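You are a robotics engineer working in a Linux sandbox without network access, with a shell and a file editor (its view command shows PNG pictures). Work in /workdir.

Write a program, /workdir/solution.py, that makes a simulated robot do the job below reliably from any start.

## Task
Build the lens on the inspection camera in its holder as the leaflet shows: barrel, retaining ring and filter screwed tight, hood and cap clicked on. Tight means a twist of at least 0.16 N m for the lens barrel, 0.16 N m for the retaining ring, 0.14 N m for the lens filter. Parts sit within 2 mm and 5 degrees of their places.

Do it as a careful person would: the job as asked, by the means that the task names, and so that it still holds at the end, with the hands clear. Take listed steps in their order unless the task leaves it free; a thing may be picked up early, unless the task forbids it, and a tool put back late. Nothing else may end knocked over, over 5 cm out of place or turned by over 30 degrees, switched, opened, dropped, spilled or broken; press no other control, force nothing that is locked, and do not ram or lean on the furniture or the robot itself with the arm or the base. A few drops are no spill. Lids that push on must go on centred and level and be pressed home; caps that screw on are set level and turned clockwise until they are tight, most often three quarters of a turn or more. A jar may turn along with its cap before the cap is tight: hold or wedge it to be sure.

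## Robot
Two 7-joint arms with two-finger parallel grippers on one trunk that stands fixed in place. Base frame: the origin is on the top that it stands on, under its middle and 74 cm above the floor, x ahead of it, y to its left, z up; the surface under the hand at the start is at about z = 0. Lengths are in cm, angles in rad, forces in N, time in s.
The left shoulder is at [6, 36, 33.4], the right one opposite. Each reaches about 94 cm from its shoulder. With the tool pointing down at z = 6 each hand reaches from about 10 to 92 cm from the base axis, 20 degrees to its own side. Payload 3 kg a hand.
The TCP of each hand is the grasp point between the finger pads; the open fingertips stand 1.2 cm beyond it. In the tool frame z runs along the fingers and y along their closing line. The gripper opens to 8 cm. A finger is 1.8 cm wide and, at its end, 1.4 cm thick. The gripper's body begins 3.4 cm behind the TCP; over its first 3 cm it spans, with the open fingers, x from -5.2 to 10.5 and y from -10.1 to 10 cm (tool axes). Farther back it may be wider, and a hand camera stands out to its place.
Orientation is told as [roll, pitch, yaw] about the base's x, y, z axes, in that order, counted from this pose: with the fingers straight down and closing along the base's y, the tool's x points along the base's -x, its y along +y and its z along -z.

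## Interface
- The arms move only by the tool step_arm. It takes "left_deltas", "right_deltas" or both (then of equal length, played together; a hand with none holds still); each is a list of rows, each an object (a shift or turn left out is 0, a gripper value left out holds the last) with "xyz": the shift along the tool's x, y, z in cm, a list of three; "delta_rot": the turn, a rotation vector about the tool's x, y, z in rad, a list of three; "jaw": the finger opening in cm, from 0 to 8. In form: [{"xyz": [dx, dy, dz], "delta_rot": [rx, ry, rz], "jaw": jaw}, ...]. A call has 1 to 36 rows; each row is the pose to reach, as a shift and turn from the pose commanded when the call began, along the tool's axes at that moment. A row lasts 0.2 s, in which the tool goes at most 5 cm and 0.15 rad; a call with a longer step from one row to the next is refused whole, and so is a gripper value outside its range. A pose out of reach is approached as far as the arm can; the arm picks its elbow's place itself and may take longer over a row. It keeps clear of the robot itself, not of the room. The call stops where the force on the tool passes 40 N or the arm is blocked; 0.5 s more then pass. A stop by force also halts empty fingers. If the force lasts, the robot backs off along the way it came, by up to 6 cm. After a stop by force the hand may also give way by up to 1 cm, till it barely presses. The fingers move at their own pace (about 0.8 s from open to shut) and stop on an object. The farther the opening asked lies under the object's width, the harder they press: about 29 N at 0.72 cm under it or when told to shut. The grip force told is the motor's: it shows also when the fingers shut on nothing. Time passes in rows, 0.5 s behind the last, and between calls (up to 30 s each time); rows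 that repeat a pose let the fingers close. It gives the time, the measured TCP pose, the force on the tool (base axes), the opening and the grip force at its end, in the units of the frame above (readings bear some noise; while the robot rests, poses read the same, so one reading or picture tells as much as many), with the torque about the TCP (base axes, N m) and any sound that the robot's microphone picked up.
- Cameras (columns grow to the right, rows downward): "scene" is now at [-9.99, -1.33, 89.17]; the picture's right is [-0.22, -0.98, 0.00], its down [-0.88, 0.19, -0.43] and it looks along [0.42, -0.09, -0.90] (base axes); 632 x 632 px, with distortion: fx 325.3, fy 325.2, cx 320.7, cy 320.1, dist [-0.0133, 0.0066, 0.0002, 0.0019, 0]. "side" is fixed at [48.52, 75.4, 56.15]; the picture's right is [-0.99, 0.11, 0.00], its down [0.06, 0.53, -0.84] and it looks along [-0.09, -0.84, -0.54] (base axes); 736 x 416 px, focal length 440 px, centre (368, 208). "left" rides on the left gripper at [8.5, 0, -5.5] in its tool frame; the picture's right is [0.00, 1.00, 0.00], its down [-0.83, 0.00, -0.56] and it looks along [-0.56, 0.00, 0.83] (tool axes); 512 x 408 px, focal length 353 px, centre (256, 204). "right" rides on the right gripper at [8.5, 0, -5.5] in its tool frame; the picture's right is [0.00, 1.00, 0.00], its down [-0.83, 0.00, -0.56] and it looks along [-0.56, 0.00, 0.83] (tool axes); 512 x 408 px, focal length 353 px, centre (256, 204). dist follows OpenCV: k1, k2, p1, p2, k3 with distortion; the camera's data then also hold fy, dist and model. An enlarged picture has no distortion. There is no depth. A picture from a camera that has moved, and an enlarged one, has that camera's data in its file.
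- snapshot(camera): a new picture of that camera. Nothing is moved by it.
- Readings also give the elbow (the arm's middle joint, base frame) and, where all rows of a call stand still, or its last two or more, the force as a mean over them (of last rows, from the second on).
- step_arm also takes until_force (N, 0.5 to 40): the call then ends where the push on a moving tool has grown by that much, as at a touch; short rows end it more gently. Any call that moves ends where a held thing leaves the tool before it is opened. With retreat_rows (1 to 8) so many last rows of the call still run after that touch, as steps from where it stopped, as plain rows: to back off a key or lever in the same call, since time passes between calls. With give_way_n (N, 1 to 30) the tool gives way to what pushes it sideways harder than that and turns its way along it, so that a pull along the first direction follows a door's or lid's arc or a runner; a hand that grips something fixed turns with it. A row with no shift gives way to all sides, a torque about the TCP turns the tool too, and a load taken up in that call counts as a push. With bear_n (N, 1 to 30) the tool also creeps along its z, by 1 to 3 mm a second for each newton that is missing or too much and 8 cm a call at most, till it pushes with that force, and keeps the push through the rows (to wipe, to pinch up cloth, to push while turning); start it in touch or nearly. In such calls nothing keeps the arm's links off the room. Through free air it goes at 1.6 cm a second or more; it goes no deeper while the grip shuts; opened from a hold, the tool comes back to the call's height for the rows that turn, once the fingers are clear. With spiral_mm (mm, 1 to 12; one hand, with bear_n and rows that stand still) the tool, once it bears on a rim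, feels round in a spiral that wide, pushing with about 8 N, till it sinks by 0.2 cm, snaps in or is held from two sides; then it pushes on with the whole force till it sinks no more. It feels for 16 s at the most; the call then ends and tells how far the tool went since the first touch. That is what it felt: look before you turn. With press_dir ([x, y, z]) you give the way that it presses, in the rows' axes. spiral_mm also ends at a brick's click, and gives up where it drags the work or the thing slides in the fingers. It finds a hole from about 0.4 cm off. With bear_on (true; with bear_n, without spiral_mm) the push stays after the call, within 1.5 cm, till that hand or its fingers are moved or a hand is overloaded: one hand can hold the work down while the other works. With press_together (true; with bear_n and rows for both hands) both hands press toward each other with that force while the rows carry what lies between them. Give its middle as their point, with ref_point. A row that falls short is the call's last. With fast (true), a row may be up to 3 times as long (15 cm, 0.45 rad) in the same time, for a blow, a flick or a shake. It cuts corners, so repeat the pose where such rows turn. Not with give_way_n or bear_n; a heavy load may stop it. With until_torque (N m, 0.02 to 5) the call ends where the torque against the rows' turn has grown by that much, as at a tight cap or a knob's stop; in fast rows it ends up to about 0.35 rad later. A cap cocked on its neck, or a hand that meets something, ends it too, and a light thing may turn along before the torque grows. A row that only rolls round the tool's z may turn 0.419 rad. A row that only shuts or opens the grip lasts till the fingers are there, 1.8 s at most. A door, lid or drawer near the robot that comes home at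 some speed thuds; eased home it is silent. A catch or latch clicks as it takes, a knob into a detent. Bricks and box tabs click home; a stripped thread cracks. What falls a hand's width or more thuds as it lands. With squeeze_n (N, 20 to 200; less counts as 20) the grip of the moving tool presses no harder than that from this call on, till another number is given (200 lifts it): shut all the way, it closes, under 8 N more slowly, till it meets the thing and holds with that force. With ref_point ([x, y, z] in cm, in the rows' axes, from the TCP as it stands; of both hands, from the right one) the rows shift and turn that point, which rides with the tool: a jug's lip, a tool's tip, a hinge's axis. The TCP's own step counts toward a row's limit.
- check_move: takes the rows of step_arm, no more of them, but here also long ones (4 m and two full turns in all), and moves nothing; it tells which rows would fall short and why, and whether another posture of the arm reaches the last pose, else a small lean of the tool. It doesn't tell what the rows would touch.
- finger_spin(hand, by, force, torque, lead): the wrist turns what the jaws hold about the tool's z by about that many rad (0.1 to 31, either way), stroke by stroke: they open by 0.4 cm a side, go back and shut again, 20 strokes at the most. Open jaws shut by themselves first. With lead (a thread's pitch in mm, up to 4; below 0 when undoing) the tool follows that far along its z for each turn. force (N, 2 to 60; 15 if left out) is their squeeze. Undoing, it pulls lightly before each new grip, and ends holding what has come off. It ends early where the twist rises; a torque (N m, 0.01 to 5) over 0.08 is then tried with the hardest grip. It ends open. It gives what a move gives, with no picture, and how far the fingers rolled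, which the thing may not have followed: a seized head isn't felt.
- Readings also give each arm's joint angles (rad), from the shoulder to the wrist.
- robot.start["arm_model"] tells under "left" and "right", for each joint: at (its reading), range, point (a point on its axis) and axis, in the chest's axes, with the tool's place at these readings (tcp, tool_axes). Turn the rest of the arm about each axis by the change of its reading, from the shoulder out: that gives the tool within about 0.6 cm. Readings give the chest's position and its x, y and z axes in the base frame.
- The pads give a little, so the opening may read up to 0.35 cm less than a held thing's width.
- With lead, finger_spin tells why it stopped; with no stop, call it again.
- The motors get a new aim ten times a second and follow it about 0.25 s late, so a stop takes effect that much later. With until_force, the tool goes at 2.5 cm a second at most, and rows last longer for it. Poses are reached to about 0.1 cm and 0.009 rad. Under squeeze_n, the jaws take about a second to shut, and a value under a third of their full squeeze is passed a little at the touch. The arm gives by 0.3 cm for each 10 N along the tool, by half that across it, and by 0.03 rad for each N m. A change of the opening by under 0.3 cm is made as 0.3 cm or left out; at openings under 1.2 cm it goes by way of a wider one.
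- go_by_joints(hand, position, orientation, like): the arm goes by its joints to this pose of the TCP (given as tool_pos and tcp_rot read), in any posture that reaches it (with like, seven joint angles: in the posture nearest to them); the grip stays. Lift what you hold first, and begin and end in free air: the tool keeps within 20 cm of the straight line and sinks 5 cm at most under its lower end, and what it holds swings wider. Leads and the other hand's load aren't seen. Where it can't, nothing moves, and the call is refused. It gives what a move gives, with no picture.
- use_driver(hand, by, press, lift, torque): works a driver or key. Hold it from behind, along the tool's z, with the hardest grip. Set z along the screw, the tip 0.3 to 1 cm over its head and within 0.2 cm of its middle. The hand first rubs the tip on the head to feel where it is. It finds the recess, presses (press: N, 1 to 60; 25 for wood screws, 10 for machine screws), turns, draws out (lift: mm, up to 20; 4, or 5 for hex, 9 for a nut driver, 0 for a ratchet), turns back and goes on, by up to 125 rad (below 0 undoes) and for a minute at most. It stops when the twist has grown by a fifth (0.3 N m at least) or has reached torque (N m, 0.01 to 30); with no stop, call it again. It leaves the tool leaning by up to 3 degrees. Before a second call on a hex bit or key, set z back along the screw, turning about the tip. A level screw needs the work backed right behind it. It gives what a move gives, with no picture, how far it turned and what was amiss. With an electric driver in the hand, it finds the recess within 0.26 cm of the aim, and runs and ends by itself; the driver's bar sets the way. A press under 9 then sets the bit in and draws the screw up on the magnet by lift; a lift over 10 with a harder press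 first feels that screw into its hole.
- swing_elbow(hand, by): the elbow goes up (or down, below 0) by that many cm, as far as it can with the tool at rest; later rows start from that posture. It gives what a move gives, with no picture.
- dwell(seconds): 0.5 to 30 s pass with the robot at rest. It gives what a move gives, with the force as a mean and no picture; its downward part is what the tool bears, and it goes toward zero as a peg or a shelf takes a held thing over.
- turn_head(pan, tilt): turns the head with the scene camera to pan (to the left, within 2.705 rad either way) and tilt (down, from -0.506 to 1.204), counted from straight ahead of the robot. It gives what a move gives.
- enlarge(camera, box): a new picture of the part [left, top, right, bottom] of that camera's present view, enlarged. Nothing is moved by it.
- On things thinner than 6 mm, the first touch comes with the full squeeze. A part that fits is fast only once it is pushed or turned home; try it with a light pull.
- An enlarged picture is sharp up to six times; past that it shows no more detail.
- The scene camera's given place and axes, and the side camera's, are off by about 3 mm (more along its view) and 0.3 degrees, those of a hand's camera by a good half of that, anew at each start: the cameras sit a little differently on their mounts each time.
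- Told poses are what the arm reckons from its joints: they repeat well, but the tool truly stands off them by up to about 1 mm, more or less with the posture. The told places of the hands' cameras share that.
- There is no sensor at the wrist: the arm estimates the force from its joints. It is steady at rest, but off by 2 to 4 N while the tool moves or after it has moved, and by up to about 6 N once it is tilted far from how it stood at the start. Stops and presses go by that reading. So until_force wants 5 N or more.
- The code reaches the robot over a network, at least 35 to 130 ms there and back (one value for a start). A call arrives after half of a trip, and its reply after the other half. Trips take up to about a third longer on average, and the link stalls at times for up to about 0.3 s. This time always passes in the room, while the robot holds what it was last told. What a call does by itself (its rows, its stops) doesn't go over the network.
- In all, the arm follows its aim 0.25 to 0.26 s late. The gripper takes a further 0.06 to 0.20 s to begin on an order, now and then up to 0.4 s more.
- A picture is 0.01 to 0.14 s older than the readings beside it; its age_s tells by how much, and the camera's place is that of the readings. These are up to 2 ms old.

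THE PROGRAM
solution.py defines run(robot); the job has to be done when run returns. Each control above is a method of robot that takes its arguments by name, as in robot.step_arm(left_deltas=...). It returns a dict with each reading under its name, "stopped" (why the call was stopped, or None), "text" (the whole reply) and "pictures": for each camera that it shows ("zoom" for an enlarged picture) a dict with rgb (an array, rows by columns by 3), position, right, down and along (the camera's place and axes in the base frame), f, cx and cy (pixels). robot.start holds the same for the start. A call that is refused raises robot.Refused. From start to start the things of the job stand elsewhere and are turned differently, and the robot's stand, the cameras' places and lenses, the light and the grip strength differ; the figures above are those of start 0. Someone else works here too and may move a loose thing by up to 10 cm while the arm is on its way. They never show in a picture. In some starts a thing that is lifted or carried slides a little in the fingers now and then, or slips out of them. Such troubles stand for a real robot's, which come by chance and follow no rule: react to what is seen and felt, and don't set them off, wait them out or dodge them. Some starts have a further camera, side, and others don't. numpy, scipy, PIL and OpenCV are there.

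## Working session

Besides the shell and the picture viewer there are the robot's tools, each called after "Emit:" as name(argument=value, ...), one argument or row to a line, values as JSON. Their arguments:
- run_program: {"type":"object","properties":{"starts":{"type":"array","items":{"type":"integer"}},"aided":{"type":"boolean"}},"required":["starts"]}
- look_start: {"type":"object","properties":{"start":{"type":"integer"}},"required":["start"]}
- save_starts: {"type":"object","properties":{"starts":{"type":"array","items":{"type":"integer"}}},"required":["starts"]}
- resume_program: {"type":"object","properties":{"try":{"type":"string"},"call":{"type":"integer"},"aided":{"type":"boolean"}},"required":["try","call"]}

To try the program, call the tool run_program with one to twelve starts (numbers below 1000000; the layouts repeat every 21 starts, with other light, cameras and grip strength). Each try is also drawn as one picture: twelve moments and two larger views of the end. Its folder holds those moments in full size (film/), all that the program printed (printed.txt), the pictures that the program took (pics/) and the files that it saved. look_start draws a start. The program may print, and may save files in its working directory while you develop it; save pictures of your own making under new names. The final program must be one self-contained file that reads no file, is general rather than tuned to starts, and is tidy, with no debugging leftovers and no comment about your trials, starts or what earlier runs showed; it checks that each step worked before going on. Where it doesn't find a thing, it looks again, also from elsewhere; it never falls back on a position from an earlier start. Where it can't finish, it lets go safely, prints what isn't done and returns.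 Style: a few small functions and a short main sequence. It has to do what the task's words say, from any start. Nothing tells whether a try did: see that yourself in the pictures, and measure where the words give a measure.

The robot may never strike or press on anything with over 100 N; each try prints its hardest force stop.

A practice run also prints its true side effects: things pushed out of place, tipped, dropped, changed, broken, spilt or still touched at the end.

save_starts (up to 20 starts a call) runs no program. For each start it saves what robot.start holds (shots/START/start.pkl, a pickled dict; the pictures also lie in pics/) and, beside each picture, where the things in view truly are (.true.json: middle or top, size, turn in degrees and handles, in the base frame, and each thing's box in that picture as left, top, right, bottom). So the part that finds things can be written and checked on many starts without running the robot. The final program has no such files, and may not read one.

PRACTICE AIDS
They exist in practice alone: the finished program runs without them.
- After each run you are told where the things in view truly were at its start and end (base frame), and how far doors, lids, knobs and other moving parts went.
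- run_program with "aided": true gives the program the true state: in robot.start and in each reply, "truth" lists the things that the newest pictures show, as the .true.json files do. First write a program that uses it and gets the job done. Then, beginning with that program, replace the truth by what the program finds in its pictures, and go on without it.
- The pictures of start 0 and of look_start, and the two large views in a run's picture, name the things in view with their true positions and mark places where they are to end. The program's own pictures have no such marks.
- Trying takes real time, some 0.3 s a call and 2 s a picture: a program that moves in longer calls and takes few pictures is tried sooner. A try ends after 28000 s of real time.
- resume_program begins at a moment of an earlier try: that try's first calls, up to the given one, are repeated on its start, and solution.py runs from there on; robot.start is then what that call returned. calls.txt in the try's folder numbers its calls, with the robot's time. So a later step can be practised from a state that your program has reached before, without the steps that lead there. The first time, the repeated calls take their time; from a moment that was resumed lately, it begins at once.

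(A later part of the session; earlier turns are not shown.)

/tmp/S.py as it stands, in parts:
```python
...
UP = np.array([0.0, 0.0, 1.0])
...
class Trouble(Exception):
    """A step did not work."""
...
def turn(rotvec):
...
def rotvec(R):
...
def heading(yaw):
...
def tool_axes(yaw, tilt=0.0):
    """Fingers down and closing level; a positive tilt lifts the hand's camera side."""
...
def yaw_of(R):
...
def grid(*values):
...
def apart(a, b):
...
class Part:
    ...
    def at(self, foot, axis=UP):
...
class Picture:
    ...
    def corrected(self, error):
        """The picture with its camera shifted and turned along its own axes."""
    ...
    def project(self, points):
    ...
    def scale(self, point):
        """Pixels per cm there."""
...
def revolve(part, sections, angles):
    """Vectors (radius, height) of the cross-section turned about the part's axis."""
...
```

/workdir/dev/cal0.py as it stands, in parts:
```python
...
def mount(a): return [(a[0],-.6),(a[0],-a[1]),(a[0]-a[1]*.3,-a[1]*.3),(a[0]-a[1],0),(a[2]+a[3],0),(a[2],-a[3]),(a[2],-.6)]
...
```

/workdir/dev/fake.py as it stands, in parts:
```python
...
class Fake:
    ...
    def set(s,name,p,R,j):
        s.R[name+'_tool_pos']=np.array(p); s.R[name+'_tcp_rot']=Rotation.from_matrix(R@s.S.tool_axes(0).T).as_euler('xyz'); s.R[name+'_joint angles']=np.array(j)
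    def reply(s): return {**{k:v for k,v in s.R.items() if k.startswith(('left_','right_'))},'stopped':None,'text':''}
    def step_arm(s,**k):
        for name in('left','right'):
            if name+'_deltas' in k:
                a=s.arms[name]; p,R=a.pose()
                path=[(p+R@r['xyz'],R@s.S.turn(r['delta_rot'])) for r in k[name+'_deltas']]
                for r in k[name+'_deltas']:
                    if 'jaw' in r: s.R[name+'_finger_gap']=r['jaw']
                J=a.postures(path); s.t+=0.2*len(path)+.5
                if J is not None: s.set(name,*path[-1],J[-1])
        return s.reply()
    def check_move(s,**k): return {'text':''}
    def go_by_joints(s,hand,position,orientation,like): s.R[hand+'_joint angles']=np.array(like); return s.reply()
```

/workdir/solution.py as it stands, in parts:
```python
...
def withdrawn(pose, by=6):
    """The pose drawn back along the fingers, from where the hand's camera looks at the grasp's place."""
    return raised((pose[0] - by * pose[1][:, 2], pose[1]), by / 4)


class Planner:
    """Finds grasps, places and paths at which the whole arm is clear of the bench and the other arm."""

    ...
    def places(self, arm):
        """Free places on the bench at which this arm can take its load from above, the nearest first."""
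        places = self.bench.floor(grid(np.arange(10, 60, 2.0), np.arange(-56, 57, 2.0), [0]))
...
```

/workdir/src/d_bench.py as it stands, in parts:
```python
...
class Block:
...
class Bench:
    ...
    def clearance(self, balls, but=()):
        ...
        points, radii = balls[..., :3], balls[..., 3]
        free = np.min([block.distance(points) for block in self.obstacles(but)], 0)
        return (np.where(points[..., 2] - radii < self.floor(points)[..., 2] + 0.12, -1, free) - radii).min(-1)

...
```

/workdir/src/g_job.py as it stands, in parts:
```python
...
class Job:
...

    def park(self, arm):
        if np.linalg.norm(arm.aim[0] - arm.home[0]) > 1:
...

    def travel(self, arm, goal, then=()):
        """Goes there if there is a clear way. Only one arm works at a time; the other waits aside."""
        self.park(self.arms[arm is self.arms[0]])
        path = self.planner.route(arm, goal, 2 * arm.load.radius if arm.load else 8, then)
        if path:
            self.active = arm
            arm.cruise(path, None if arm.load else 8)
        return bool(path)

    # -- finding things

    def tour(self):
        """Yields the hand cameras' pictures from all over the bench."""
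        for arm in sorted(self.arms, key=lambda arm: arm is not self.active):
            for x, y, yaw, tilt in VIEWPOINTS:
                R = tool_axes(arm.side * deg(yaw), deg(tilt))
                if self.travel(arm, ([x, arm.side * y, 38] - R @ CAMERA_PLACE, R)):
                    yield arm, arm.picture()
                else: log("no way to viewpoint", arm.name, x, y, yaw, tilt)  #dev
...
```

View /workdir/runs/017_start0/film.png

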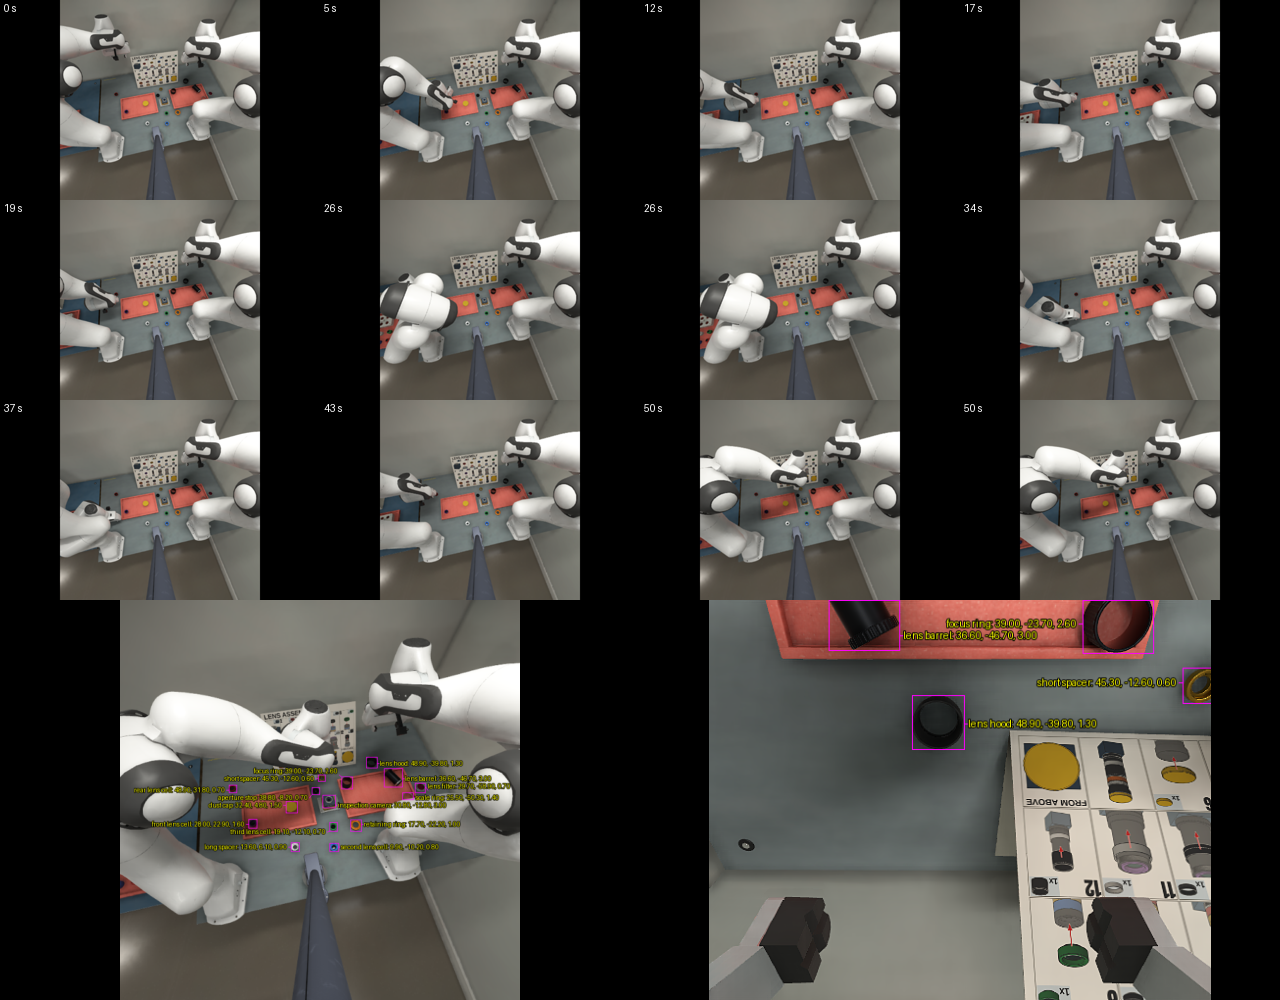

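```bash
cd /workdir && mkdir -p old && cp -r src old/src_v1 && cat > src/e_arm.py <<'E'


# ---------------------------------------------------------------- arms

CAMERA_PLACE = np.array([8.5, 0.0, -5.5])
CAMERA_AXES = turn([0, -0.5974, 0]) @ np.array([[0.0, -1.0, 0.0], [1.0, 0.0, 0.0], [0.0, 0.0, 1.0]])
TIP = 1.0                                   # the fingertips' end beyond the TCP
PALM = 3.4                                  # the gripper's body behind it
ELBOW, WRIST = 2, 4                         # the joints that swing the elbow aside and turn the wrist about the forearm
KINDS = np.array([(ELBOW, 0), (ELBOW, 1.5), (ELBOW, -1.5), (WRIST, 2.6), (WRIST, -2.6), (WRIST, 2), (WRIST, -2)])


def hand_balls(jaw):
    """Points of the hand in the tool's frame, each with the room that it needs."""
    fingers = [(x, way * (jaw / 2 + y * thick), z, 0) for x in (-0.9, 0, 0.9) for y in (0, 0.5, 1) for way in (1, -1)
               for z, thick in ((TIP, 1.4), (0, 1.45), (-1, 1.8), (-2.2, 2.4))]
    body = [(x, y, z, 0.5) for y in np.linspace(-10.3, 10.3, 11) for x, z in ((-2.2, -PALM), (2.2, -PALM), (-3, -8), (3, -8))]
    boxes = grid([-5.3, 7.5, 11], [-1.7, 1.7], [-9.3, -4.8], [0.6])
    return np.array([*fingers, *body, *boxes, (5, 0, -7, 2.2), (0, 7, -13, 3.5), (0, -7, -13, 3.5)])


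def placed(balls, poses):
    """The tool's balls at each of these poses."""
    p, R = (np.array(values) for values in zip(*poses))
    return np.dstack([p[:, None] + balls[:, :3] @ R.transpose(0, 2, 1), np.tile(balls[:, 3], (len(p), 1))])


def line(start, end, step=3.0):
    """Poses after start up to end, on a straight line."""
    (p0, R0), (p, R) = start, end
    w = rotvec(R0.T @ R)
    n = math.ceil(max(np.linalg.norm(p - p0) / step, np.linalg.norm(w) / 0.14, 1))
    return [(p0 + (p - p0) * k / n, R0 @ turn(w * k / n)) for k in range(1, n + 1)]


def divided(postures, step):
    """The postures after the first, with as many between them as keeps each joint's steps so small."""
    return np.concatenate([np.linspace(a, b, math.ceil(abs(b - a).max() / step + 1e-6) + 1)[1:]
                           for a, b in zip(postures, postures[1:])])


def raised(pose, by):
    return pose[0] + by * UP, pose[1]


class Linkage:
    """An arm's kinematics; postures are rows of joint angles, not a number where there is none."""

    def __init__(self, start, name):
        self.side = 1 if name == "left" else -1
        self.model = {key: np.array(value) for key, value in start["arm_model"][name].items()}
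        self.chest = np.array(start["chest position"])
        self.shoulder = self.model["point"][0] + self.chest

    def bearing(self, p):
        return math.atan2(p[1] - self.shoulder[1], p[0] - self.shoulder[0])

    def facing(self, p, twist=0.0):
        """The tool's axes, fingers down, at p; with no twist the camera is on the shoulder's side."""
        return tool_axes(self.bearing(p) + self.side * twist)

    def twist(self, p, R):
        return math.remainder(self.side * (yaw_of(R) - self.bearing(p)), math.tau)

    def chain(self, postures):
        """The joints' places and axes and the tool's poses."""
        turns = (postures - self.model["at"]).T[..., None] * self.model["axis"][:, None]
        turns = Rotation.from_rotvec(turns.reshape(-1, 3)).as_matrix().reshape(7, -1, 3, 3)
        R, t, places, axes = np.tile(np.eye(3), (len(postures), 1, 1)), self.chest, [], []
        for axis, place, step in zip(self.model["axis"], self.model["point"], turns):
            places.append(R @ place + t)
            axes.append(R @ axis)
            R = R @ step
            t = places[-1] - R @ place
        return np.array(places), np.array(axes), R @ self.model["tcp"] + t, R @ self.model["tool_axes"].T

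    def poses(self, postures):
        return list(zip(*self.chain(postures)[2:]))

    def solve(self, p, R, postures, fixed=-1):
        """The postures near these that reach the pose while the fixed joint stays."""
        free = np.arange(7) != np.reshape(fixed, (-1, 1, 1))
        for _ in range(20):
            places, axes, tcp, tool = self.chain(postures)
            error = np.hstack([(p - tcp) / 100, rotvec(R @ tool.transpose(0, 2, 1))])[..., None]
            there = np.linalg.norm(error, axis=1) < 0.002
            if there.all():
                break
            J = np.dstack([np.cross(axes, tcp - places) / 100, axes]).transpose(1, 2, 0) * free
            step = (J.transpose(0, 2, 1) @ np.linalg.solve(J @ J.transpose(0, 2, 1) + 1e-4 * np.eye(6), error))[..., 0]
            step *= ~there / np.maximum(1, 2 * abs(step).max(1, keepdims=True))
            postures = np.clip(postures + step, *(self.model["range"] + [0.04, -0.04]).T)
        return np.where(there, postures, np.nan)

    def postures(self, path):
        """For each kind of posture that can follow the path, its postures along it: the elbow up, or the wrist turned."""
        (p, R), (fixed, wrist) = path[0], KINDS.T
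        first, middle = -self.side * self.bearing(p - 21 * R[:, 2]), self.model["range"][6].mean()
        last = (self.side * yaw_of(R) + first - wrist - middle + math.pi) % math.tau + middle - math.pi
        seeds = np.column_stack(np.broadcast_arrays(first, 0.2, 0, 2.6, wrist, 0.3, last))
        result = self.solve(p, R, seeds, fixed)[:, None]
        for pose in path[1:]:
            result = result[np.isfinite(result[:, -1, 0])]
            if len(result):
                result = np.hstack([result, self.solve(*pose, result[:, -1])[:, None]])
        return result[np.isfinite(result[:, -1, 0])]

    def ladder(self, posture):
        """The posture and ever higher ones, farther out where the arm cannot fold so far."""
        rungs = [posture]
        for rise in (3, 4, 5, 7, 10):
            (p, R), = self.poses(rungs[-1][None])
            outward = np.outer(np.arange(0, 12, 2), heading(self.bearing(p)))
            higher = self.solve(p + rise * UP + outward, R, np.tile(rungs[-1], (6, 1)), WRIST if abs(posture[WRIST]) > 1.8 else ELBOW)
            rungs += list(higher[np.isfinite(higher[:, 0])][:1])
        return rungs

    def link_balls(self, postures):
        """Balls that hold the arm from its elbow to the hand."""
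        places, axes, tcp, R = self.chain(postures)
        elbow, wrist, forearm, inward, along = places[3], places[4], -self.side * axes[4], -self.side * axes[5], R[..., 2]
        return np.stack([np.column_stack([middle, np.full(len(tcp), radius)]) for middle, radius in (
            (elbow + 5.5 * axes[3], 6), (elbow - 5.5 * axes[3], 6), (wrist - 34 * forearm, 6), (wrist - 25 * forearm, 6),
            (wrist - 14 * forearm + 7 * inward, 5), (wrist + 7.5 * inward, 6), (wrist, 5.7),
            (tcp - 13 * along, 5), (tcp - 19 * along, 5.5), (tcp - 25 * along, 5.5))], 1)


class Arm(Linkage):
    """One arm with its gripper and hand camera."""

    def __init__(self, robot, name, readings):
        super().__init__(robot.start, name)
        self.robot, self.name, self.readings = robot, name, readings
        self.camera_error = np.zeros(6)
        self.mount = None                   # the mount's top by this arm's reckoning
        self.offsets = [np.zeros(3)]
        self.aim = self.pose()
        self.load = None                    # what it holds, posed in the tool's frame
        p = self.shoulder * [1, 1, 0] + [43, -self.side * 3, 37]
        self.home = p, self.facing(p)

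    def read(self, what):
        return np.array(self.readings[f"{self.name}_{what}"])

    def pose(self):
        R = Rotation.from_euler("xyz", self.read("tcp_rot")).as_matrix() @ tool_axes(0)
        return self.read("tool_pos") + np.median(self.offsets[-5:], 0), R

    def call(self, control, **arguments):
        reply = getattr(self.robot, control)(**arguments)
        self.readings.update(reply)
        return reply

    # -- pictures

    def picture(self, point=None, radius=None):
        """The whole view, or the enlarged surroundings of a point."""
        if point is None:
            told = self.robot.snapshot(camera=self.name)["pictures"][self.name]
        else:
            view = self.view(*self.pose())
            half = np.clip(view.scale(point) * radius, 20, 204) * np.array([512 / 408, 1])
            middle = np.clip(view.project(point), half, [512, 408] - half)
            box = [int(round(v)) for v in (*(middle - half), *(middle + half))]
            told = self.robot.enlarge(camera=self.name, box=box)["pictures"]["zoom"]
        axes = np.stack([told["right"], told["down"], told["along"]], 1)
        tcp = told["position"] - axes @ CAMERA_AXES.T @ CAMERA_PLACE
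        self.offsets.append(tcp - self.read("tool_pos"))
        picture = Picture(np.array(told["position"]), axes, told["f"], (told["cx"], told["cy"]), told["rgb"])
        return picture.corrected(self.camera_error)

    def view(self, p, R):
        """The camera as it would stand at this pose of the tool."""
        return Picture(p + R @ CAMERA_PLACE, R @ CAMERA_AXES, 353.0, (256, 204)).corrected(self.camera_error)

    # -- moves

    def rows(self, path):
        p0, R0 = self.aim
        return [{"xyz": list(R0.T @ (p - p0)), "delta_rot": list(rotvec(R0.T @ R))} for p, R in path]

    def allows(self, path):
        """Whether the arm reaches the whole path without meeting the robot itself."""
        return "short" not in self.robot.check_move(**{f"{self.name}_deltas": self.rows(path)})["text"]

    def follow(self, path, step=4.5, jaw=None, **options):
        """Goes along a path; returns why it was stopped, if it was."""
        dense = [pose for start, end in zip([self.aim, *path], path) for pose in line(start, end, step)]
        for first in range(0, len(dense), 36):
            part = dense[first:first + 36]
            rows = self.rows(part)
            if jaw is not None:
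                rows[0]["jaw"] = jaw
            stopped = self.call("step_arm", **{f"{self.name}_deltas": rows}, **options)["stopped"]
            self.settle(None if stopped else part[-1])
            if stopped:
                return stopped
        return None

    def settle(self, aim=None):
        """Keeps track of the commanded pose, which the measured one follows only roughly."""
        p, R = self.pose()
        if aim is None or np.linalg.norm(p - aim[0]) > 0.3:
            self.aim = p, R
        else:
            self.aim = aim[0] + 0.3 * (p - aim[0]), turn(0.3 * rotvec(R @ aim[1].T)) @ aim[1]

    def go(self, path, **options):
        """Goes along a path through free air and checks that it arrived."""
        stopped = self.follow(path, **options)
        if stopped or np.linalg.norm(self.pose()[0] - path[-1][0]) > 0.5:
            raise Trouble(f"the {self.name} hand did not arrive: {stopped or 'out of reach'}")

    def swing(self, postures, goal):
        """Goes by its joints through these postures to the goal; returns whether the robot let it."""
        postures = divided(postures, 1.2)
        for posture, (p, R) in zip(postures, self.poses(postures)[:-1] + [goal]):
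            angles = Rotation.from_matrix(R @ tool_axes(0).T).as_euler("xyz")
            try:
                reply = self.call("go_by_joints", hand=self.name, position=list(p), orientation=list(angles), like=list(posture))
            except self.robot.Refused:
                log("  refused", p, posture)  #dev
                return False
            self.settle((p, R))
            if reply["stopped"]:
                raise Trouble(f"the {self.name} arm was stopped: {reply['stopped']}")
        return True

    def home_in(self, pose):
        """Takes up what the arm fell short of a pose."""
        for _ in range(3):
            miss = (pose[0] - self.pose()[0]) * [1, 1, 0]
            log("  miss", miss * 10)  #dev
            if np.linalg.norm(miss) < 0.03:
                break
            self.go([(self.aim[0] + miss, pose[1])])

    def rise(self, by, **options):
        self.go([raised(self.aim, by)], step=2, **options)

    def grip(self, jaw, **options):
        self.follow([self.aim], jaw=jaw, **options)

    # -- the load

    def holds(self, part):
        return 2 * part.radius - 1 < self.read("finger_gap") < 2 * part.radius + 0.2

    def release(self, jaw):
        self.load = None
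        self.grip(jaw)

    def hold(self, part):
        """Notes where the part sits in the hand."""
        p, R = self.pose()
        self.load = part.at(R.T @ (part.foot - p), R.T @ part.axis)

    def carried(self):
        p, R = self.pose()
        return self.load.at(p + R @ self.load.foot, R @ self.load.axis)

    def bringing(self, foot, R):
        """The tool's pose with these axes that brings the load's foot there."""
        return foot - R @ self.load.foot, R

    def righted(self, R, axis=UP):
        """The axes nearest to R that give the load this axis."""
        return Rotation.align_vectors([axis], [R @ self.load.axis])[0].as_matrix() @ R
E
cat > src/f_plan.py <<'E'


# ---------------------------------------------------------------- planning

def part_balls(part):
    rims = np.repeat([[part.radius, z] for z in (0, part.height / 2, part.height)], 8, 0)
    return np.column_stack([part.foot + revolve(part, rims, np.arange(24) * math.tau / 8), np.zeros(24)])


def standing(part):
    return part.axis[2] > 0.9


def grasps(part):
    """Yields the tool's poses on the part, each with how awkward it is: 0 for those that can build it in."""
    if abs(part.axis[2]) > 0.7:
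        floor = part.middle - part.height / 2 * UP
        for yaw, tilt in np.radians(grid(range(0, 360, 10), (0, -12, 8, 15, 25, 35, 45))):
            reach = TIP * math.cos(tilt) + 0.9 * abs(math.sin(tilt))
            under_palm = part.height - (PALM - 0.6 - part.radius * abs(math.sin(tilt))) / math.cos(tilt)
            height = max(reach + (max(part.grip - 0.15, 0.25) if tilt else part.grip), under_palm)
            yield (floor + height * UP, tool_axes(yaw, tilt)), (3 + 2 * abs(tilt)) * (tilt != 0)
            if tilt == 0 and floor[2] + height < TRAY_RIM + TIP + 0.05:
                yield (floor * [1, 1, 0] + (TRAY_RIM + TIP + 0.05) * UP, tool_axes(yaw)), 3.5
    else:
        level = tool_axes(math.atan2(part.axis[1], part.axis[0]))
        for end, lean, roll, skew in np.radians(grid((0, 180), (-30, -15, 0, 15, 30, 45, 52), (0, -18, 18), (0, -25, 25))):
            R = turn(skew * UP) @ turn(roll * part.axis) @ turn(-lean * np.cross(part.axis, UP)) @ turn(end * UP) @ level
            for along in {part.height / 2, max(part.height / 2, part.height - 2)}:
                p = part.foot + along * part.axis - abs(roll) * 1.5 * R[:, 2]
                yield (p, R), 5 - 2 * lean - along / 4 + 4 * abs(roll) + 4 * abs(skew)


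def withdrawn(pose, by=6):
    """The pose drawn back along the fingers, from where the hand's camera looks at the grasp's place."""
    return raised((pose[0] - by * pose[1][:, 2], pose[1]), by / 4)


class Planner:
    """Finds grasps, places and paths at which the whole arm is clear of the bench and the other arm."""

    def __init__(self, bench, arms):
        self.bench, self.arms = bench, arms

    def hand_room(self, load, poses, jaw, but=()):
        balls = np.r_[hand_balls(jaw), part_balls(load)] if load else hand_balls(jaw)
        return self.bench.clearance(placed(balls, poses), but)

    def link_room(self, arm, postures):
        other, balls = self.arms[arm is self.arms[0]], arm.link_balls(postures)
        hand = np.array([(0, 0, -1, 5.5), (0, 7, -6, 5), (0, -7, -6, 5), (8, 0, -7, 4.5), (-3, 0, -7, 4)])
        others = np.r_[other.link_balls(other.read("joint angles")[None])[0], placed(hand, [other.aim])[0]]
        own = np.hstack([balls, placed(hand, arm.poses(postures))])[:, :, None]
        between = np.linalg.norm(own[..., :3] - others[:, :3], axis=-1) - own[..., 3] - others[:, 3]
        return np.minimum(self.bench.clearance(balls), between.min((1, 2)) - 2)

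    def postures(self, arm, path):
        """The postures at the path's start from which the arm's links stay clear along it."""
        return [along[0] for along in arm.postures(path) if self.link_room(arm, along).min() > 0]

    def route(self, arm, goal, jaw):
        """The postures of the lowest clear way to this one, or None."""
        ups, downs = arm.ladder(arm.read("joint angles")), arm.ladder(goal)
        for up, down in sorted(itertools.product(range(len(ups)), range(len(downs))), key=lambda pair: (max(pair), sum(pair))):
            way = ups[:up + 1] + downs[down::-1]
            postures = np.r_[way[:1], divided(way, 0.05)]
            hand, links = self.hand_room(arm.load, arm.poses(postures), jaw), self.link_room(arm, postures)
            if hand.min() > min(1.5, hand[0], hand[-1]) - 0.15 and links.min() > min(0, links[0] - 0.3):
                return way
        return None

    def picks(self, part, arms, last_used=None):
        """Ways to take the part, the best first, as (arm, pose, jaw, awkwardness)."""
        poses, awkward = zip(*grasps(part))
        choices = []
        for spare in (1.4, 0.7) if abs(part.axis[2]) > 0.7 else (2.2, 1.2):
            jaw = 2 * part.radius + spare
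            rooms = np.min([self.hand_room(None, [raised(pose, by) for pose in poses], jaw, [part]) for by in (0, 2.5, 5)], 0)
            for arm, (pose, room, extra) in itertools.product(arms, zip(poses, rooms, awkward)):
                wrist = np.linalg.norm(pose[0] - 21 * pose[1][:, 2] - arm.shoulder)
                if room > 0.03 and 14 < wrist < 78:
                    cost = extra + 2.5 * max(0, 0.9 - room) + 2 * (room < 0.15) - spare + abs(arm.twist(*pose)) / 5
                    cost += wrist / 40 + (wrist < 33) + 0.2 * (arm is not last_used)
                    choices.append((cost, (arm, pose, jaw, extra)))
        return [choice for _, choice in sorted(choices, key=lambda choice: choice[0])]

    def places(self, arm):
        """Free places on the bench at which this arm can take its load from above, the nearest first."""
        places = self.bench.floor(grid(np.arange(10, 60, 2.0), np.arange(-56, 57, 2.0), [0]))
        room = np.min([block.distance(places + 0.5 * UP) for block in self.bench.obstacles()], 0) - arm.load.radius
        space = np.min([block.distance(places + 6 * UP) for block in self.bench.furniture()], 0)
        reach = np.linalg.norm((places - arm.shoulder)[:, :2], axis=1)
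        good = (room > 1.2) & (space > 6) & (29 < reach) & (reach < 62)
        good &= np.linalg.norm((places - self.bench.mount.foot)[:, :2], axis=1) > 13
        cost = np.linalg.norm(places - arm.aim[0], axis=1) / 10 - np.minimum(room, 4.5)
        return places[good][np.argsort(cost[good])]
E
python3 - <<'E'
s=open('/workdir/src/d_bench.py').read()
s=s.replace("""        free = np.min([block.distance(points) for block in self.obstacles(but)], 0)
""","""        middle = points.reshape(-1, 3).mean(0)
        near = (np.linalg.norm(points - middle, axis=-1) + radii).max() + 2
        free = np.min([block.distance(points) for block in self.obstacles(but) if block.distance(middle) < near] + [radii + 2], 0)
""")
open('/workdir/src/d_bench.py','w').write(s)
s=open('/workdir/src/g_job.py').read()
a=s.index("    def park(self"); b=s.index("    # -- finding things")
s=s[:a]+'''    def travel(self, arm, goal, then=()):
        """Goes there if there is a clear way, and on from there. Only one arm works at a time; the other waits aside."""
        if goal is not arm.home:
            self.park(self.arms[arm is self.arms[0]])
            self.active = arm
        jaw = 2 * arm.load.radius if arm.load else 8
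        if self.planner.hand_room(arm.load, [goal], jaw)[0] > 0:
            for posture in self.planner.postures(arm, [goal, *then]):
                way = self.planner.route(arm, posture, jaw)
                if way and arm.swing(way, goal) and (not then or arm.allows(then)):
                    return True
        return False

    def park(self, arm):
        if np.linalg.norm(arm.aim[0] - arm.home[0]) > 1 and not self.travel(arm, arm.home):
            raise Trouble(f"the {arm.name} arm has no way out")

'''+s[b:]
open('/workdir/src/g_job.py','w').write(s)
s=open('/workdir/dev/fake.py').read()
a=s.index("    def step_arm")
s=s[:a]+'''    def step_arm(s,**k):
        for name in('left','right'):
            if name+'_deltas' in k:
                a=s.arms[name]; p,R=a.pose(); j=a.read('joint angles')[None]
                for r in k[name+'_deltas']:
                    if 'jaw' in r: s.R[name+'_finger_gap']=r['jaw']
                    q=(p+R@r['xyz'],R@s.S.turn(r['delta_rot'])); j=a.solve(*q,j); s.t+=0.2
                    if np.isnan(j[0,0]): break
                    s.set(name,*q,j[0])
        s.t+=.5; s.n+=1
        return s.reply()
    n=0
    class Refused(Exception): pass
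    def check_move(s,**k): return {'text':''}
    def go_by_joints(s,hand,position,orientation,like):
        s.t+=1+abs(np.array(like)-s.R[hand+'_joint angles']).max()*1.25; s.n+=1
        s.R[hand+'_joint angles']=np.array(like); s.R[hand+'_tool_pos']=np.array(position); s.R[hand+'_tcp_rot']=np.array(orientation); return s.reply()
'''
open('/workdir/dev/fake.py','w').write(s)
E
cat > dev/t13.py <<'E'
from lay import *
import collections
S=src(); S.log=lambda *a:None
which=[int(v) for v in sys.argv[1:]]
for n,r,job in layouts(S,which):
    b=job.bench; t0=time.time()
    for p in b.parts:
        W=job.planner.picks(p,job.arms); C=collections.Counter(); got=None
        for k,(arm,pose,jaw,extra) in enumerate(W[:300]):
            g=S.withdrawn(pose); path=[g,S.raised(pose,4),pose]
            if job.planner.hand_room(None,[g],8)[0]<=0: C['hand']+=1; continue
            J=job.planner.postures(arm,path)
            if not J: C['link' if len(arm.postures(path)) else 'ik']+=1; continue
            j=next((j for j in J if job.planner.route(arm,j,8)),None)
            if j is None: C['route']+=1; continue
            got=j; break
        if got is None: print(n,'!!!',p.name,p.middle,len(W),dict(C))
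        elif k>30 or extra or abs(got[4])>1.8: print('   ',n,p.name,p.middle,k,arm.name,'r',round(S.apart(p.middle,arm.shoulder),1),'extra',round(extra,2),'jaw',round(jaw,1),'z',pose[1][:,2],'tw',round(arm.twist(*pose),1),'q5',round(got[4],1),dict(C))
        p.foot=None
    print(n,'t',round(time.time()-t0))
E
(python3 dev/t13.py 0 1 2 3 4 5 6 7 8 9 10 > /tmp/a.txt &  python3 dev/t13.py 11 12 13 14 15 16 17 18 19 20 > /tmp/b.txt; wait); cat /tmp/a.txt /tmp/b.txt
```

```text
    0 second lens cell [  9.9 -10.2   0.8] 12 right r 26.1 extra 0.0 jaw 4.8 z [ 0.  0. -1.] tw -0.3 q5 2.6 {'link': 12}
    0 lens barrel [ 36.74 -46.33   3.05] 0 right r 32.4 extra 2.16 jaw 7.0 z [ 0.68  0.4  -0.62] tw 2.3 q5 1.7 {}
    0 iris ring [ 18.1 -42.    0.7] 4 right r 13.5 extra 3.42 jaw 6.2 z [-0.2  -0.04 -0.98] tw 2.5 q5 -2.6 {'ik': 4}
    0 scale ring [ 25.5 -50.3   1.4] 0 right r 24.2 extra 3.5 jaw 6.1 z [ 0.  0. -1.] tw 0.1 q5 2.6 {}
    0 retaining ring [ 17.7 -22.2   1. ] 0 right r 18.1 extra 0.0 jaw 6.2 z [ 0.  0. -1.] tw 0.9 q5 2.6 {}
0 t 3
    1 short spacer [34.3 26.7  1.4] 3 left r 29.8 extra 0.0 jaw 4.8 z [ 0.  0. -1.] tw -0.0 q5 2.6 {'route': 3}
    1 lens barrel [  8.74 -21.82   2.25] 4 left r 57.9 extra 7.5 jaw 6.0 z [-0.21 -0.33 -0.92] tw 0.2 q5 1.1 {'link': 2, 'ik': 2}
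    1 scale ring [ 26.  -40.4   0.6] 9 right r 20.5 extra 0.0 jaw 6.1 z [ 0.  0. -1.] tw 0.8 q5 2.6 {'route': 9}
    1 retaining ring [ 29.1 -27.    1.8] 0 right r 24.8 extra 0.0 jaw 6.2 z [ 0.  0. -1.] tw 0.0 q5 2.6 {}
    1 dust cap [27.3  38.9   1.45] 0 left r 21.5 extra 0.0 jaw 6.7 z [ 0.  0. -1.] tw 0.0 q5 2.6 {}
1 t 8
    2 short spacer [18.  32.8  0.6] 2 left r 12.4 extra 3.42 jaw 4.8 z [-0.2   0.04 -0.98] tw -3.1 q5 2.6 {'link': 2}
    2 second lens cell [31.  44.4  1.6] 0 left r 26.4 extra 0.0 jaw 4.8 z [ 0.  0. -1.] tw 1.2 q5 2.6 {}
    2 aperture stop [36.3  32.6   1.45] 0 left r 30.5 extra 0.0 jaw 4.8 z [ 0.  0. -1.] tw -0.1 q5 2.6 {}
    2 third lens cell [29.5 51.7  0.7] 0 left r 28.3 extra 0.0 jaw 4.8 z [ 0.  0. -1.] tw 0.5 q5 2.6 {}
    2 front lens cell [30.  31.6  1.6] 0 left r 24.4 extra 0.0 jaw 4.8 z [ 0.  0. -1.] tw 0.0 q5 2.6 {}
    2 lens barrel [40.8  -7.22  3.05] 0 right r 45.1 extra 6.24 jaw 7.0 z [ 0.17  0.19 -0.97] tw -0.1 q5 0.7 {}
    2 scale ring [ 36.  -29.9   1.4] 4 right r 30.6 extra 0.0 jaw 6.1 z [ 0.  0. -1.] tw -0.7 q5 2.6 {'link': 4}
    2 lens hood [ 26.6 -31.3   2.1] 0 right r 21.1 extra 0.0 jaw 6.8 z [ 0.  0. -1.] tw 0.0 q5 2.6 {}
2 t 2
    3 third lens cell [25.6 36.5  1.5] 0 left r 19.6 extra 0.0 jaw 4.8 z [ 0.  0. -1.] tw -0.0 q5 2.6 {}
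    3 long spacer [26.8 21.1  1.7] 2 left r 25.6 extra 0.0 jaw 4.8 z [ 0.  0. -1.] tw 0.4 q5 2.6 {'route': 2}
    3 lens barrel [ 38.31 -29.56   3.05] 0 right r 33.0 extra 3.45 jaw 7.0 z [ 0.  0. -1.] tw -1.4 q5 -0.0 {}
    3 scale ring [  8.3 -20.7   0.6] 17 left r 56.7 extra 3.42 jaw 6.1 z [-0.13 -0.16 -0.98] tw -0.7 q5 0.4 {'link': 11, 'ik': 6}
    3 dust cap [18.8  20.8   0.65] 0 left r 19.9 extra 0.0 jaw 6.7 z [ 0.  0. -1.] tw 0.7 q5 2.6 {}
3 t 3
    4 rear lens cell [28.6 42.8  0.7] 0 left r 23.6 extra 0.0 jaw 4.8 z [ 0.  0. -1.] tw 0.1 q5 2.6 {}
    4 aperture stop [55.6  24.    0.65] 0 left r 51.0 extra 4.57 jaw 4.8 z [ 0.54 -0.45 -0.71] tw 2.7 q5 2.3 {}
    4 long spacer [ 7.8 11.   0.9] 18 left r 25.1 extra 0.0 jaw 4.8 z [ 0.  0. -1.] tw -1.1 q5 -2.6 {'link': 15, 'route': 3}
    4 lens barrel [ 50.95 -30.58   2.25] 0 right r 45.3 extra 3.98 jaw 7.0 z [ 0.  0. -1.] tw -0.6 q5 -0.0 {}
    4 lens filter [ 27.2 -28.6   1.5] 0 right r 22.5 extra 0.0 jaw 6.2 z [ 0.  0. -1.] tw -0.0 q5 2.6 {}
    4 dust cap [38.6   8.5   1.45] 0 left r 42.6 extra 3.5 jaw 6.7 z [ 0.  0. -1.] tw 0.0 q5 -0.0 {}
4 t 3
    5 rear lens cell [30.3 27.6  1.5] 144 left r 25.7 extra 3.87 jaw 4.8 z [-0.4   0.14 -0.91] tw -0.0 q5 -0.0 {'route': 136, 'ik': 8}
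    5 third lens cell [21.1 26.   1.5] 0 left r 18.1 extra 0.0 jaw 4.8 z [ 0.  0. -1.] tw 0.8 q5 2.6 {}
    5 long spacer [22.7 44.7  1.7] 0 left r 18.8 extra 0.0 jaw 4.8 z [ 0.  0. -1.] tw 1.1 q5 2.6 {}
    5 lens barrel [ 35.61 -39.62   2.25] 2 right r 29.8 extra 2.4 jaw 6.0 z [-0.49  0.1  -0.87] tw 0.1 q5 0.0 {'hand': 2}
    5 retaining ring [11.1 12.7  1. ] 22 left r 23.9 extra 0.0 jaw 6.2 z [ 0.  0. -1.] tw -0.0 q5 2.6 {'link': 22}
5 t 104
    6 third lens cell [10.5  9.6  0.7] 14 left r 26.8 extra 0.0 jaw 4.8 z [ 0.  0. -1.] tw -0.3 q5 2.6 {'link': 14}
    6 long spacer [19.6 43.6  0.9] 8 left r 15.6 extra 3.42 jaw 4.8 z [-0.21  0.   -0.98] tw 2.6 q5 2.6 {'ik': 8}
    6 front lens cell [26.1 22.4  1.6] 0 left r 24.3 extra 0.0 jaw 4.8 z [ 0.  0. -1.] tw 0.2 q5 2.6 {}
    6 lens barrel [39.16 -6.62  3.05] 0 right r 44.3 extra 2.4 jaw 7.0 z [-0.38 -0.6  -0.71] tw -0.3 q5 -0.1 {}
    6 iris ring [  7.9 -18.8   0.7] 8 right r 17.3 extra 0.0 jaw 6.2 z [ 0.  0. -1.] tw -2.4 q5 2.6 {'link': 8}
    6 scale ring [ 39.7 -31.7   1.4] 0 right r 34.0 extra 4.22 jaw 6.1 z [-0.29  0.5  -0.82] tw 1.2 q5 0.6 {}
6 t 2
    7 long spacer [27.9 43.5  0.9] 0 left r 23.2 extra 0.0 jaw 4.8 z [ 0.  0. -1.] tw 0.0 q5 2.6 {}
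    7 lens barrel [ 38.38 -51.11   2.25] 0 right r 35.7 extra 2.4 jaw 7.0 z [-0.47 -0.18 -0.87] tw -0.8 q5 -0.4 {}
    7 iris ring [ 28.6 -28.9   1.5] 18 right r 23.7 extra 0.0 jaw 6.2 z [ 0.  0. -1.] tw 1.0 q5 2.6 {'route': 18}
    7 scale ring [ 25.4 -47.3   0.6] 0 right r 22.4 extra 0.0 jaw 6.1 z [ 0.  0. -1.] tw 0.9 q5 2.6 {}
    7 focus ring [ 34.1 -39.7   2.6] 72 right r 28.3 extra 3.52 jaw 6.2 z [-0.2  -0.17 -0.97] tw -0.8 q5 -0.3 {'route': 72}
    7 lens filter [ 15.4 -26.1   0.7] 0 left r 62.8 extra 3.42 jaw 6.2 z [-0.16 -0.13 -0.98] tw -1.0 q5 0.4 {}
    7 dust cap [8.4  9.4  0.65] 15 left r 26.7 extra 0.0 jaw 6.7 z [ 0.  0. -1.] tw -1.1 q5 -2.6 {'link': 12, 'route': 3}
7 t 19
    8 aperture stop [34.7  34.6   0.65] 0 left r 28.8 extra 0.0 jaw 4.8 z [ 0.  0. -1.] tw 0.0 q5 2.6 {}
    8 third lens cell [ 9.4 14.1  0.7] 17 left r 22.2 extra 0.0 jaw 4.8 z [ 0.  0. -1.] tw 0.0 q5 2.6 {'link': 17}
    8 lens barrel [ 14.82 -47.48   2.25] 3 right r 14.5 extra 4.5 jaw 7.0 z [ 0.    0.26 -0.97] tw -2.5 q5 -2.6 {'ik': 3}
    8 iris ring [ 31.3 -34.7   1.5] 4 right r 25.4 extra 0.0 jaw 6.2 z [ 0.  0. -1.] tw 0.4 q5 2.6 {'route': 4}
    8 scale ring [ 31.3 -52.7   1.4] 0 right r 30.3 extra 0.0 jaw 6.1 z [ 0.  0. -1.] tw 0.3 q5 2.6 {}
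    8 lens filter [ 33.2 -43.6   1.5] 0 right r 28.3 extra 0.0 jaw 6.2 z [ 0.  0. -1.] tw 0.1 q5 2.6 {}
8 t 3
    9 short spacer [44.9 42.3  1.4] 0 left r 39.4 extra 3.5 jaw 4.8 z [ 0.  0. -1.] tw 0.0 q5 0.0 {}
    9 second lens cell [17.7 42.2  0.8] 0 left r 13.2 extra 3.42 jaw 4.8 z [-0.2  -0.04 -0.98] tw 2.8 q5 2.6 {}
    9 aperture stop [28.3  32.2   1.45] 0 left r 22.6 extra 0.0 jaw 4.8 z [ 0.  0. -1.] tw -0.0 q5 2.6 {}
    9 third lens cell [33.8 42.4  1.5] 0 left r 28.5 extra 0.0 jaw 4.8 z [ 0.  0. -1.] tw 0.6 q5 2.6 {}
    9 lens barrel [ 28.9  -40.92   2.25] 0 right r 23.4 extra 4.15 jaw 7.0 z [-0.7  -0.07 -0.71] tw -0.3 q5 -0.1 {}
    9 scale ring [ 27.8 -29.    1.4] 0 right r 22.9 extra 0.0 jaw 6.1 z [ 0.  0. -1.] tw -0.6 q5 2.6 {}
9 t 2
    10 second lens cell [24.8 25.3  1.6] 0 left r 21.6 extra 0.0 jaw 4.8 z [ 0.  0. -1.] tw 0.5 q5 2.6 {}
    10 aperture stop [ 5.8  23.2   0.65] 1 right r 59.2 extra 4.57 jaw 4.8 z [ 0.    0.71 -0.71] tw -3.1 q5 -2.6 {'ik': 1}
    10 lens barrel [ 20.7  -48.15   2.25] 10 right r 19.1 extra 4.67 jaw 7.0 z [-0.18 -0.19 -0.97] tw -1.4 q5 2.6 {'ik': 4, 'route': 6}
    10 lens filter [ 28.9 -37.5   1.5] 0 right r 22.9 extra 0.0 jaw 6.2 z [ 0.  0. -1.] tw -0.1 q5 2.6 {}
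10 t 3
    11 rear lens cell [30.1 39.6  0.7] 0 left r 24.4 extra 0.0 jaw 4.8 z [ 0.  0. -1.] tw 1.4 q5 2.6 {}
    11 second lens cell [24.6 34.5  1.6] 0 left r 18.7 extra 3.5 jaw 4.8 z [ 0.  0. -1.] tw 0.4 q5 2.6 {}
    11 long spacer [ 5.  14.3  0.9] 84 left r 21.7 extra 3.42 jaw 4.8 z [-0.1  -0.18 -0.98] tw -0.5 q5 2.6 {'link': 59, 'route': 25}
    11 lens barrel [ 39.76 -27.17   3.05] 0 right r 34.9 extra 2.4 jaw 7.0 z [ 0.32  0.38 -0.87] tw -0.7 q5 1.9 {}
    11 iris ring [ 21.5 -24.6   0.7] 0 right r 19.3 extra 0.0 jaw 6.2 z [ 0.  0. -1.] tw 0.6 q5 2.6 {}
    11 scale ring [ 31.7 -44.8   1.4] 0 right r 27.2 extra 0.0 jaw 5.4 z [ 0.  0. -1.] tw 0.7 q5 2.6 {}
    11 retaining ring [ 29.8 -23.9   1.8] 0 right r 26.7 extra 0.0 jaw 6.2 z [ 0.  0. -1.] tw -0.1 q5 2.6 {}
    11 lens filter [ 22.7 -37.4   0.7] 43 right r 16.8 extra 3.42 jaw 6.2 z [-0.2  -0.07 -0.98] tw 2.7 q5 2.6 {'ik': 21, 'link': 16, 'hand': 4, 'route': 2}
11 t 10
    12 rear lens cell [33.6 34.5  1.5] 0 left r 27.6 extra 0.0 jaw 4.8 z [ 0.  0. -1.] tw 0.1 q5 2.6 {}
    12 short spacer [ 9.5 21.4  0.6] 2 right r 57.5 extra 3.42 jaw 4.8 z [-0.1   0.18 -0.98] tw -0.6 q5 0.4 {'link': 2}
    12 second lens cell [25.5 52.6  0.8] 0 left r 25.6 extra 0.0 jaw 4.8 z [ 0.  0. -1.] tw -0.0 q5 2.6 {}
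    12 third lens cell [26.6 40.2  1.5] 0 left r 21.0 extra 0.0 jaw 4.8 z [ 0.  0. -1.] tw -0.0 q5 2.6 {}
    12 front lens cell [25.2 32.6  1.6] 0 left r 19.5 extra 0.0 jaw 4.8 z [ 0.  0. -1.] tw 0.0 q5 2.6 {}
    12 lens barrel [ 36.03 -29.29   3.05] 2 right r 30.8 extra 2.93 jaw 6.0 z [-0.16  0.47 -0.87] tw 1.5 q5 0.8 {'link': 2}
12 t 3
    13 rear lens cell [24.4 42.   1.5] 0 left r 19.3 extra 0.0 jaw 4.8 z [ 0.  0. -1.] tw -0.3 q5 2.6 {}
    13 aperture stop [24.5  33.3   1.45] 0 left r 18.7 extra 0.0 jaw 4.8 z [ 0.  0. -1.] tw -3.0 q5 2.6 {}
    13 long spacer [32.4 41.5  1.7] 0 left r 26.9 extra 0.0 jaw 4.8 z [ 0.  0. -1.] tw -0.2 q5 2.6 {}
    13 lens barrel [ 30.15 -22.35   3.05] 0 right r 27.7 extra 1.63 jaw 7.0 z [-0.12 -0.78 -0.62] tw -0.8 q5 -0.4 {}
    13 retaining ring [ 24.5 -41.3   1. ] 6 right r 19.2 extra 0.0 jaw 6.2 z [ 0.  0. -1.] tw 1.1 q5 2.6 {'route': 6}
    13 lens filter [  8.4 -15.2   0.7] 14 right r 20.9 extra 0.0 jaw 6.2 z [ 0.  0. -1.] tw -0.5 q5 2.6 {'link': 14}
    13 dust cap [26.6  20.1   1.45] 0 left r 26.0 extra 4.22 jaw 6.7 z [-0.44 -0.37 -0.82] tw 1.4 q5 0.7 {}
13 t 4
    14 short spacer [ 5.6 18.1  0.6] 7 left r 17.9 extra 0.0 jaw 4.8 z [ 0.  0. -1.] tw -2.4 q5 2.6 {'link': 7}
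    14 third lens cell [26.3 45.3  0.7] 0 left r 22.3 extra 0.0 jaw 4.8 z [ 0.  0. -1.] tw -0.1 q5 2.6 {}
    14 lens barrel [ 15.66 -19.35   2.25] 0 left r 56.2 extra 3.45 jaw 7.0 z [ 0.  0. -1.] tw 0.0 q5 -0.0 {}
    14 iris ring [ 18.8 -44.1   0.7] 8 right r 15.1 extra 3.42 jaw 6.2 z [-0.2  -0.04 -0.98] tw 2.4 q5 2.6 {'ik': 8}
    14 retaining ring [ 10.3 -16.7   1. ] 11 right r 19.8 extra 0.0 jaw 6.2 z [ 0.  0. -1.] tw -0.6 q5 2.6 {'link': 11}
    14 lens filter [ 26.7 -36.5   1.5] 0 right r 20.7 extra 0.0 jaw 6.2 z [ 0.  0. -1.] tw -0.0 q5 2.6 {}
    14 dust cap [36.5  32.8   1.45] 1 left r 30.7 extra 0.0 jaw 6.0 z [ 0.  0. -1.] tw -0.8 q5 2.6 {'link': 1}
14 t 3
    15 long spacer [26.6 21.8  1.7] 0 left r 25.0 extra 0.0 jaw 4.8 z [ 0.  0. -1.] tw 0.1 q5 2.6 {}
    15 front lens cell [ 8.6 19.9  0.8] 38 right r 56.0 extra 3.42 jaw 4.8 z [-0.13  0.16 -0.98] tw -0.7 q5 0.5 {'link': 22, 'ik': 16}
    15 lens barrel [ 17.54 -21.04   2.25] 0 left r 58.2 extra 4.71 jaw 7.0 z [ 0.27 -0.15 -0.95] tw -0.7 q5 -0.7 {}
    15 retaining ring [ 32.2 -41.9   1.8] 0 right r 26.8 extra 0.0 jaw 6.2 z [ 0.  0. -1.] tw -0.0 q5 2.6 {}
    15 lens hood [ 25.6 -32.    2.1] 0 right r 20.0 extra 0.0 jaw 6.8 z [ 0.  0. -1.] tw 0.0 q5 2.6 {}
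15 t 3
    16 short spacer [34.5 30.4  1.4] 0 left r 29.0 extra 0.0 jaw 4.8 z [ 0.  0. -1.] tw 0.0 q5 2.6 {}
    16 second lens cell [26.7 40.3  1.6] 0 left r 21.1 extra 0.0 jaw 4.8 z [ 0.  0. -1.] tw -0.0 q5 2.6 {}
    16 third lens cell [22.  31.1  1.5] 13 right r 69.0 extra 3.28 jaw 4.8 z [ 0.14 -0.   -0.99] tw -1.8 q5 -0.2 {'ik': 7, 'route': 6}
    16 lens barrel [ 54.88 -30.03   2.25] 0 right r 49.2 extra 4.5 jaw 7.0 z [ 0.16  0.2  -0.97] tw -0.8 q5 0.8 {}
    16 focus ring [ 33.3 -28.3   2.6] 0 right r 28.4 extra 0.0 jaw 6.2 z [ 0.  0. -1.] tw -0.1 q5 2.6 {}
    16 lens filter [31.3 -5.7  1.5] 0 right r 39.5 extra 3.5 jaw 6.2 z [ 0.  0. -1.] tw 0.5 q5 0.0 {}
    16 dust cap [33.7  46.9   1.45] 0 left r 29.8 extra 4.22 jaw 6.7 z [-0.29  0.5  -0.82] tw -1.4 q5 -0.8 {}
16 t 13
    17 rear lens cell [35.6 36.8  0.7] 0 left r 29.6 extra 0.0 jaw 4.8 z [ 0.  0. -1.] tw 0.7 q5 2.6 {}
    17 second lens cell [27.1 29.8  1.6] 1 left r 22.0 extra 0.0 jaw 4.8 z [ 0.  0. -1.] tw -1.3 q5 -2.6 {'route': 1}
    17 lens barrel [ 41.83 -41.54   3.05] 0 right r 36.2 extra 3.45 jaw 7.0 z [ 0.  0. -1.] tw -1.5 q5 0.0 {}
    17 iris ring [ 27.3 -53.1   0.7] 0 right r 27.3 extra 0.0 jaw 6.2 z [ 0.  0. -1.] tw 0.9 q5 2.6 {}
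    17 retaining ring [ 30.6 -30.1   1.8] 0 right r 25.3 extra 0.0 jaw 6.2 z [ 0.  0. -1.] tw 0.1 q5 2.6 {}
    17 lens filter [ 28.3 -39.5   1.5] 0 right r 22.6 extra 0.0 jaw 6.2 z [ 0.  0. -1.] tw -0.2 q5 2.6 {}
17 t 3
    18 rear lens cell [24.3 25.7  1.5] 0 left r 21.0 extra 0.0 jaw 4.8 z [ 0.  0. -1.] tw 0.5 q5 2.6 {}
    18 short spacer [32.7 26.   1.4] 9 left r 28.5 extra 0.0 jaw 4.8 z [ 0.  0. -1.] tw -0.5 q5 2.6 {'route': 9}
    18 second lens cell [31.4 49.4  0.8] 0 left r 28.7 extra 0.0 jaw 4.8 z [ 0.  0. -1.] tw 0.0 q5 2.6 {}
    18 aperture stop [33.8  31.9   1.45] 0 left r 28.1 extra 0.0 jaw 4.8 z [ 0.  0. -1.] tw -0.0 q5 2.6 {}
    18 lens barrel [14.43 -5.61  2.25] 1 left r 42.4 extra 2.4 jaw 7.0 z [-0.02  0.5  -0.87] tw -0.2 q5 -0.1 {'link': 1}
    18 scale ring [39.1 -9.9  1.4] 0 right r 42.2 extra 3.5 jaw 6.1 z [ 0.  0. -1.] tw -0.0 q5 0.0 {}
    18 retaining ring [40.4 -1.8  1. ] 0 right r 48.5 extra 3.5 jaw 6.2 z [ 0.  0. -1.] tw 0.3 q5 0.0 {}
    18 lens filter [ 25.5 -33.7   1.5] 0 right r 19.6 extra 0.0 jaw 5.5 z [ 0.  0. -1.] tw 0.1 q5 2.6 {}
18 t 13
    19 rear lens cell [37.3  2.2  0.7] 0 left r 46.1 extra 3.5 jaw 4.8 z [ 0.  0. -1.] tw 0.6 q5 -0.0 {}
    19 lens barrel [ 37.65 -46.29   2.25] 0 right r 33.3 extra 2.4 jaw 7.0 z [ 0.38 -0.32 -0.87] tw -2.7 q5 -2.4 {}
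    19 lens hood [ 28.9 -32.4   2.1] 0 right r 23.2 extra 0.0 jaw 6.8 z [ 0.  0. -1.] tw -0.0 q5 2.6 {}
    19 dust cap [26.7  29.3   1.45] 0 left r 21.8 extra 0.0 jaw 6.7 z [ 0.  0. -1.] tw -0.0 q5 2.6 {}
19 t 2
20 !!! short spacer [14.6 26.   0.6] 4 {'ik': 2, 'route': 2}
    20 second lens cell [23.  36.4  0.8] 39 left r 17.0 extra 3.28 jaw 4.8 z [-0.09  0.11 -0.99] tw -0.9 q5 -2.6 {'ik': 17, 'route': 5, 'link': 17}
    20 lens barrel [ 47.22 -41.87   2.25] 1 right r 41.6 extra 2.4 jaw 7.0 z [ 0.09  0.49 -0.87] tw -1.6 q5 0.8 {'link': 1}
    20 iris ring [ 23.4 -35.2   1.5] 85 right r 17.4 extra 4.57 jaw 6.2 z [-0.66  0.24 -0.71] tw 0.4 q5 0.2 {'route': 36, 'link': 36, 'ik': 12, 'hand': 1}
    20 lens hood [ 29.  -43.9   2.1] 72 right r 24.3 extra 3.87 jaw 6.8 z [-0.21  0.37 -0.91] tw 0.7 q5 0.3 {'route': 72}
20 t 33
```

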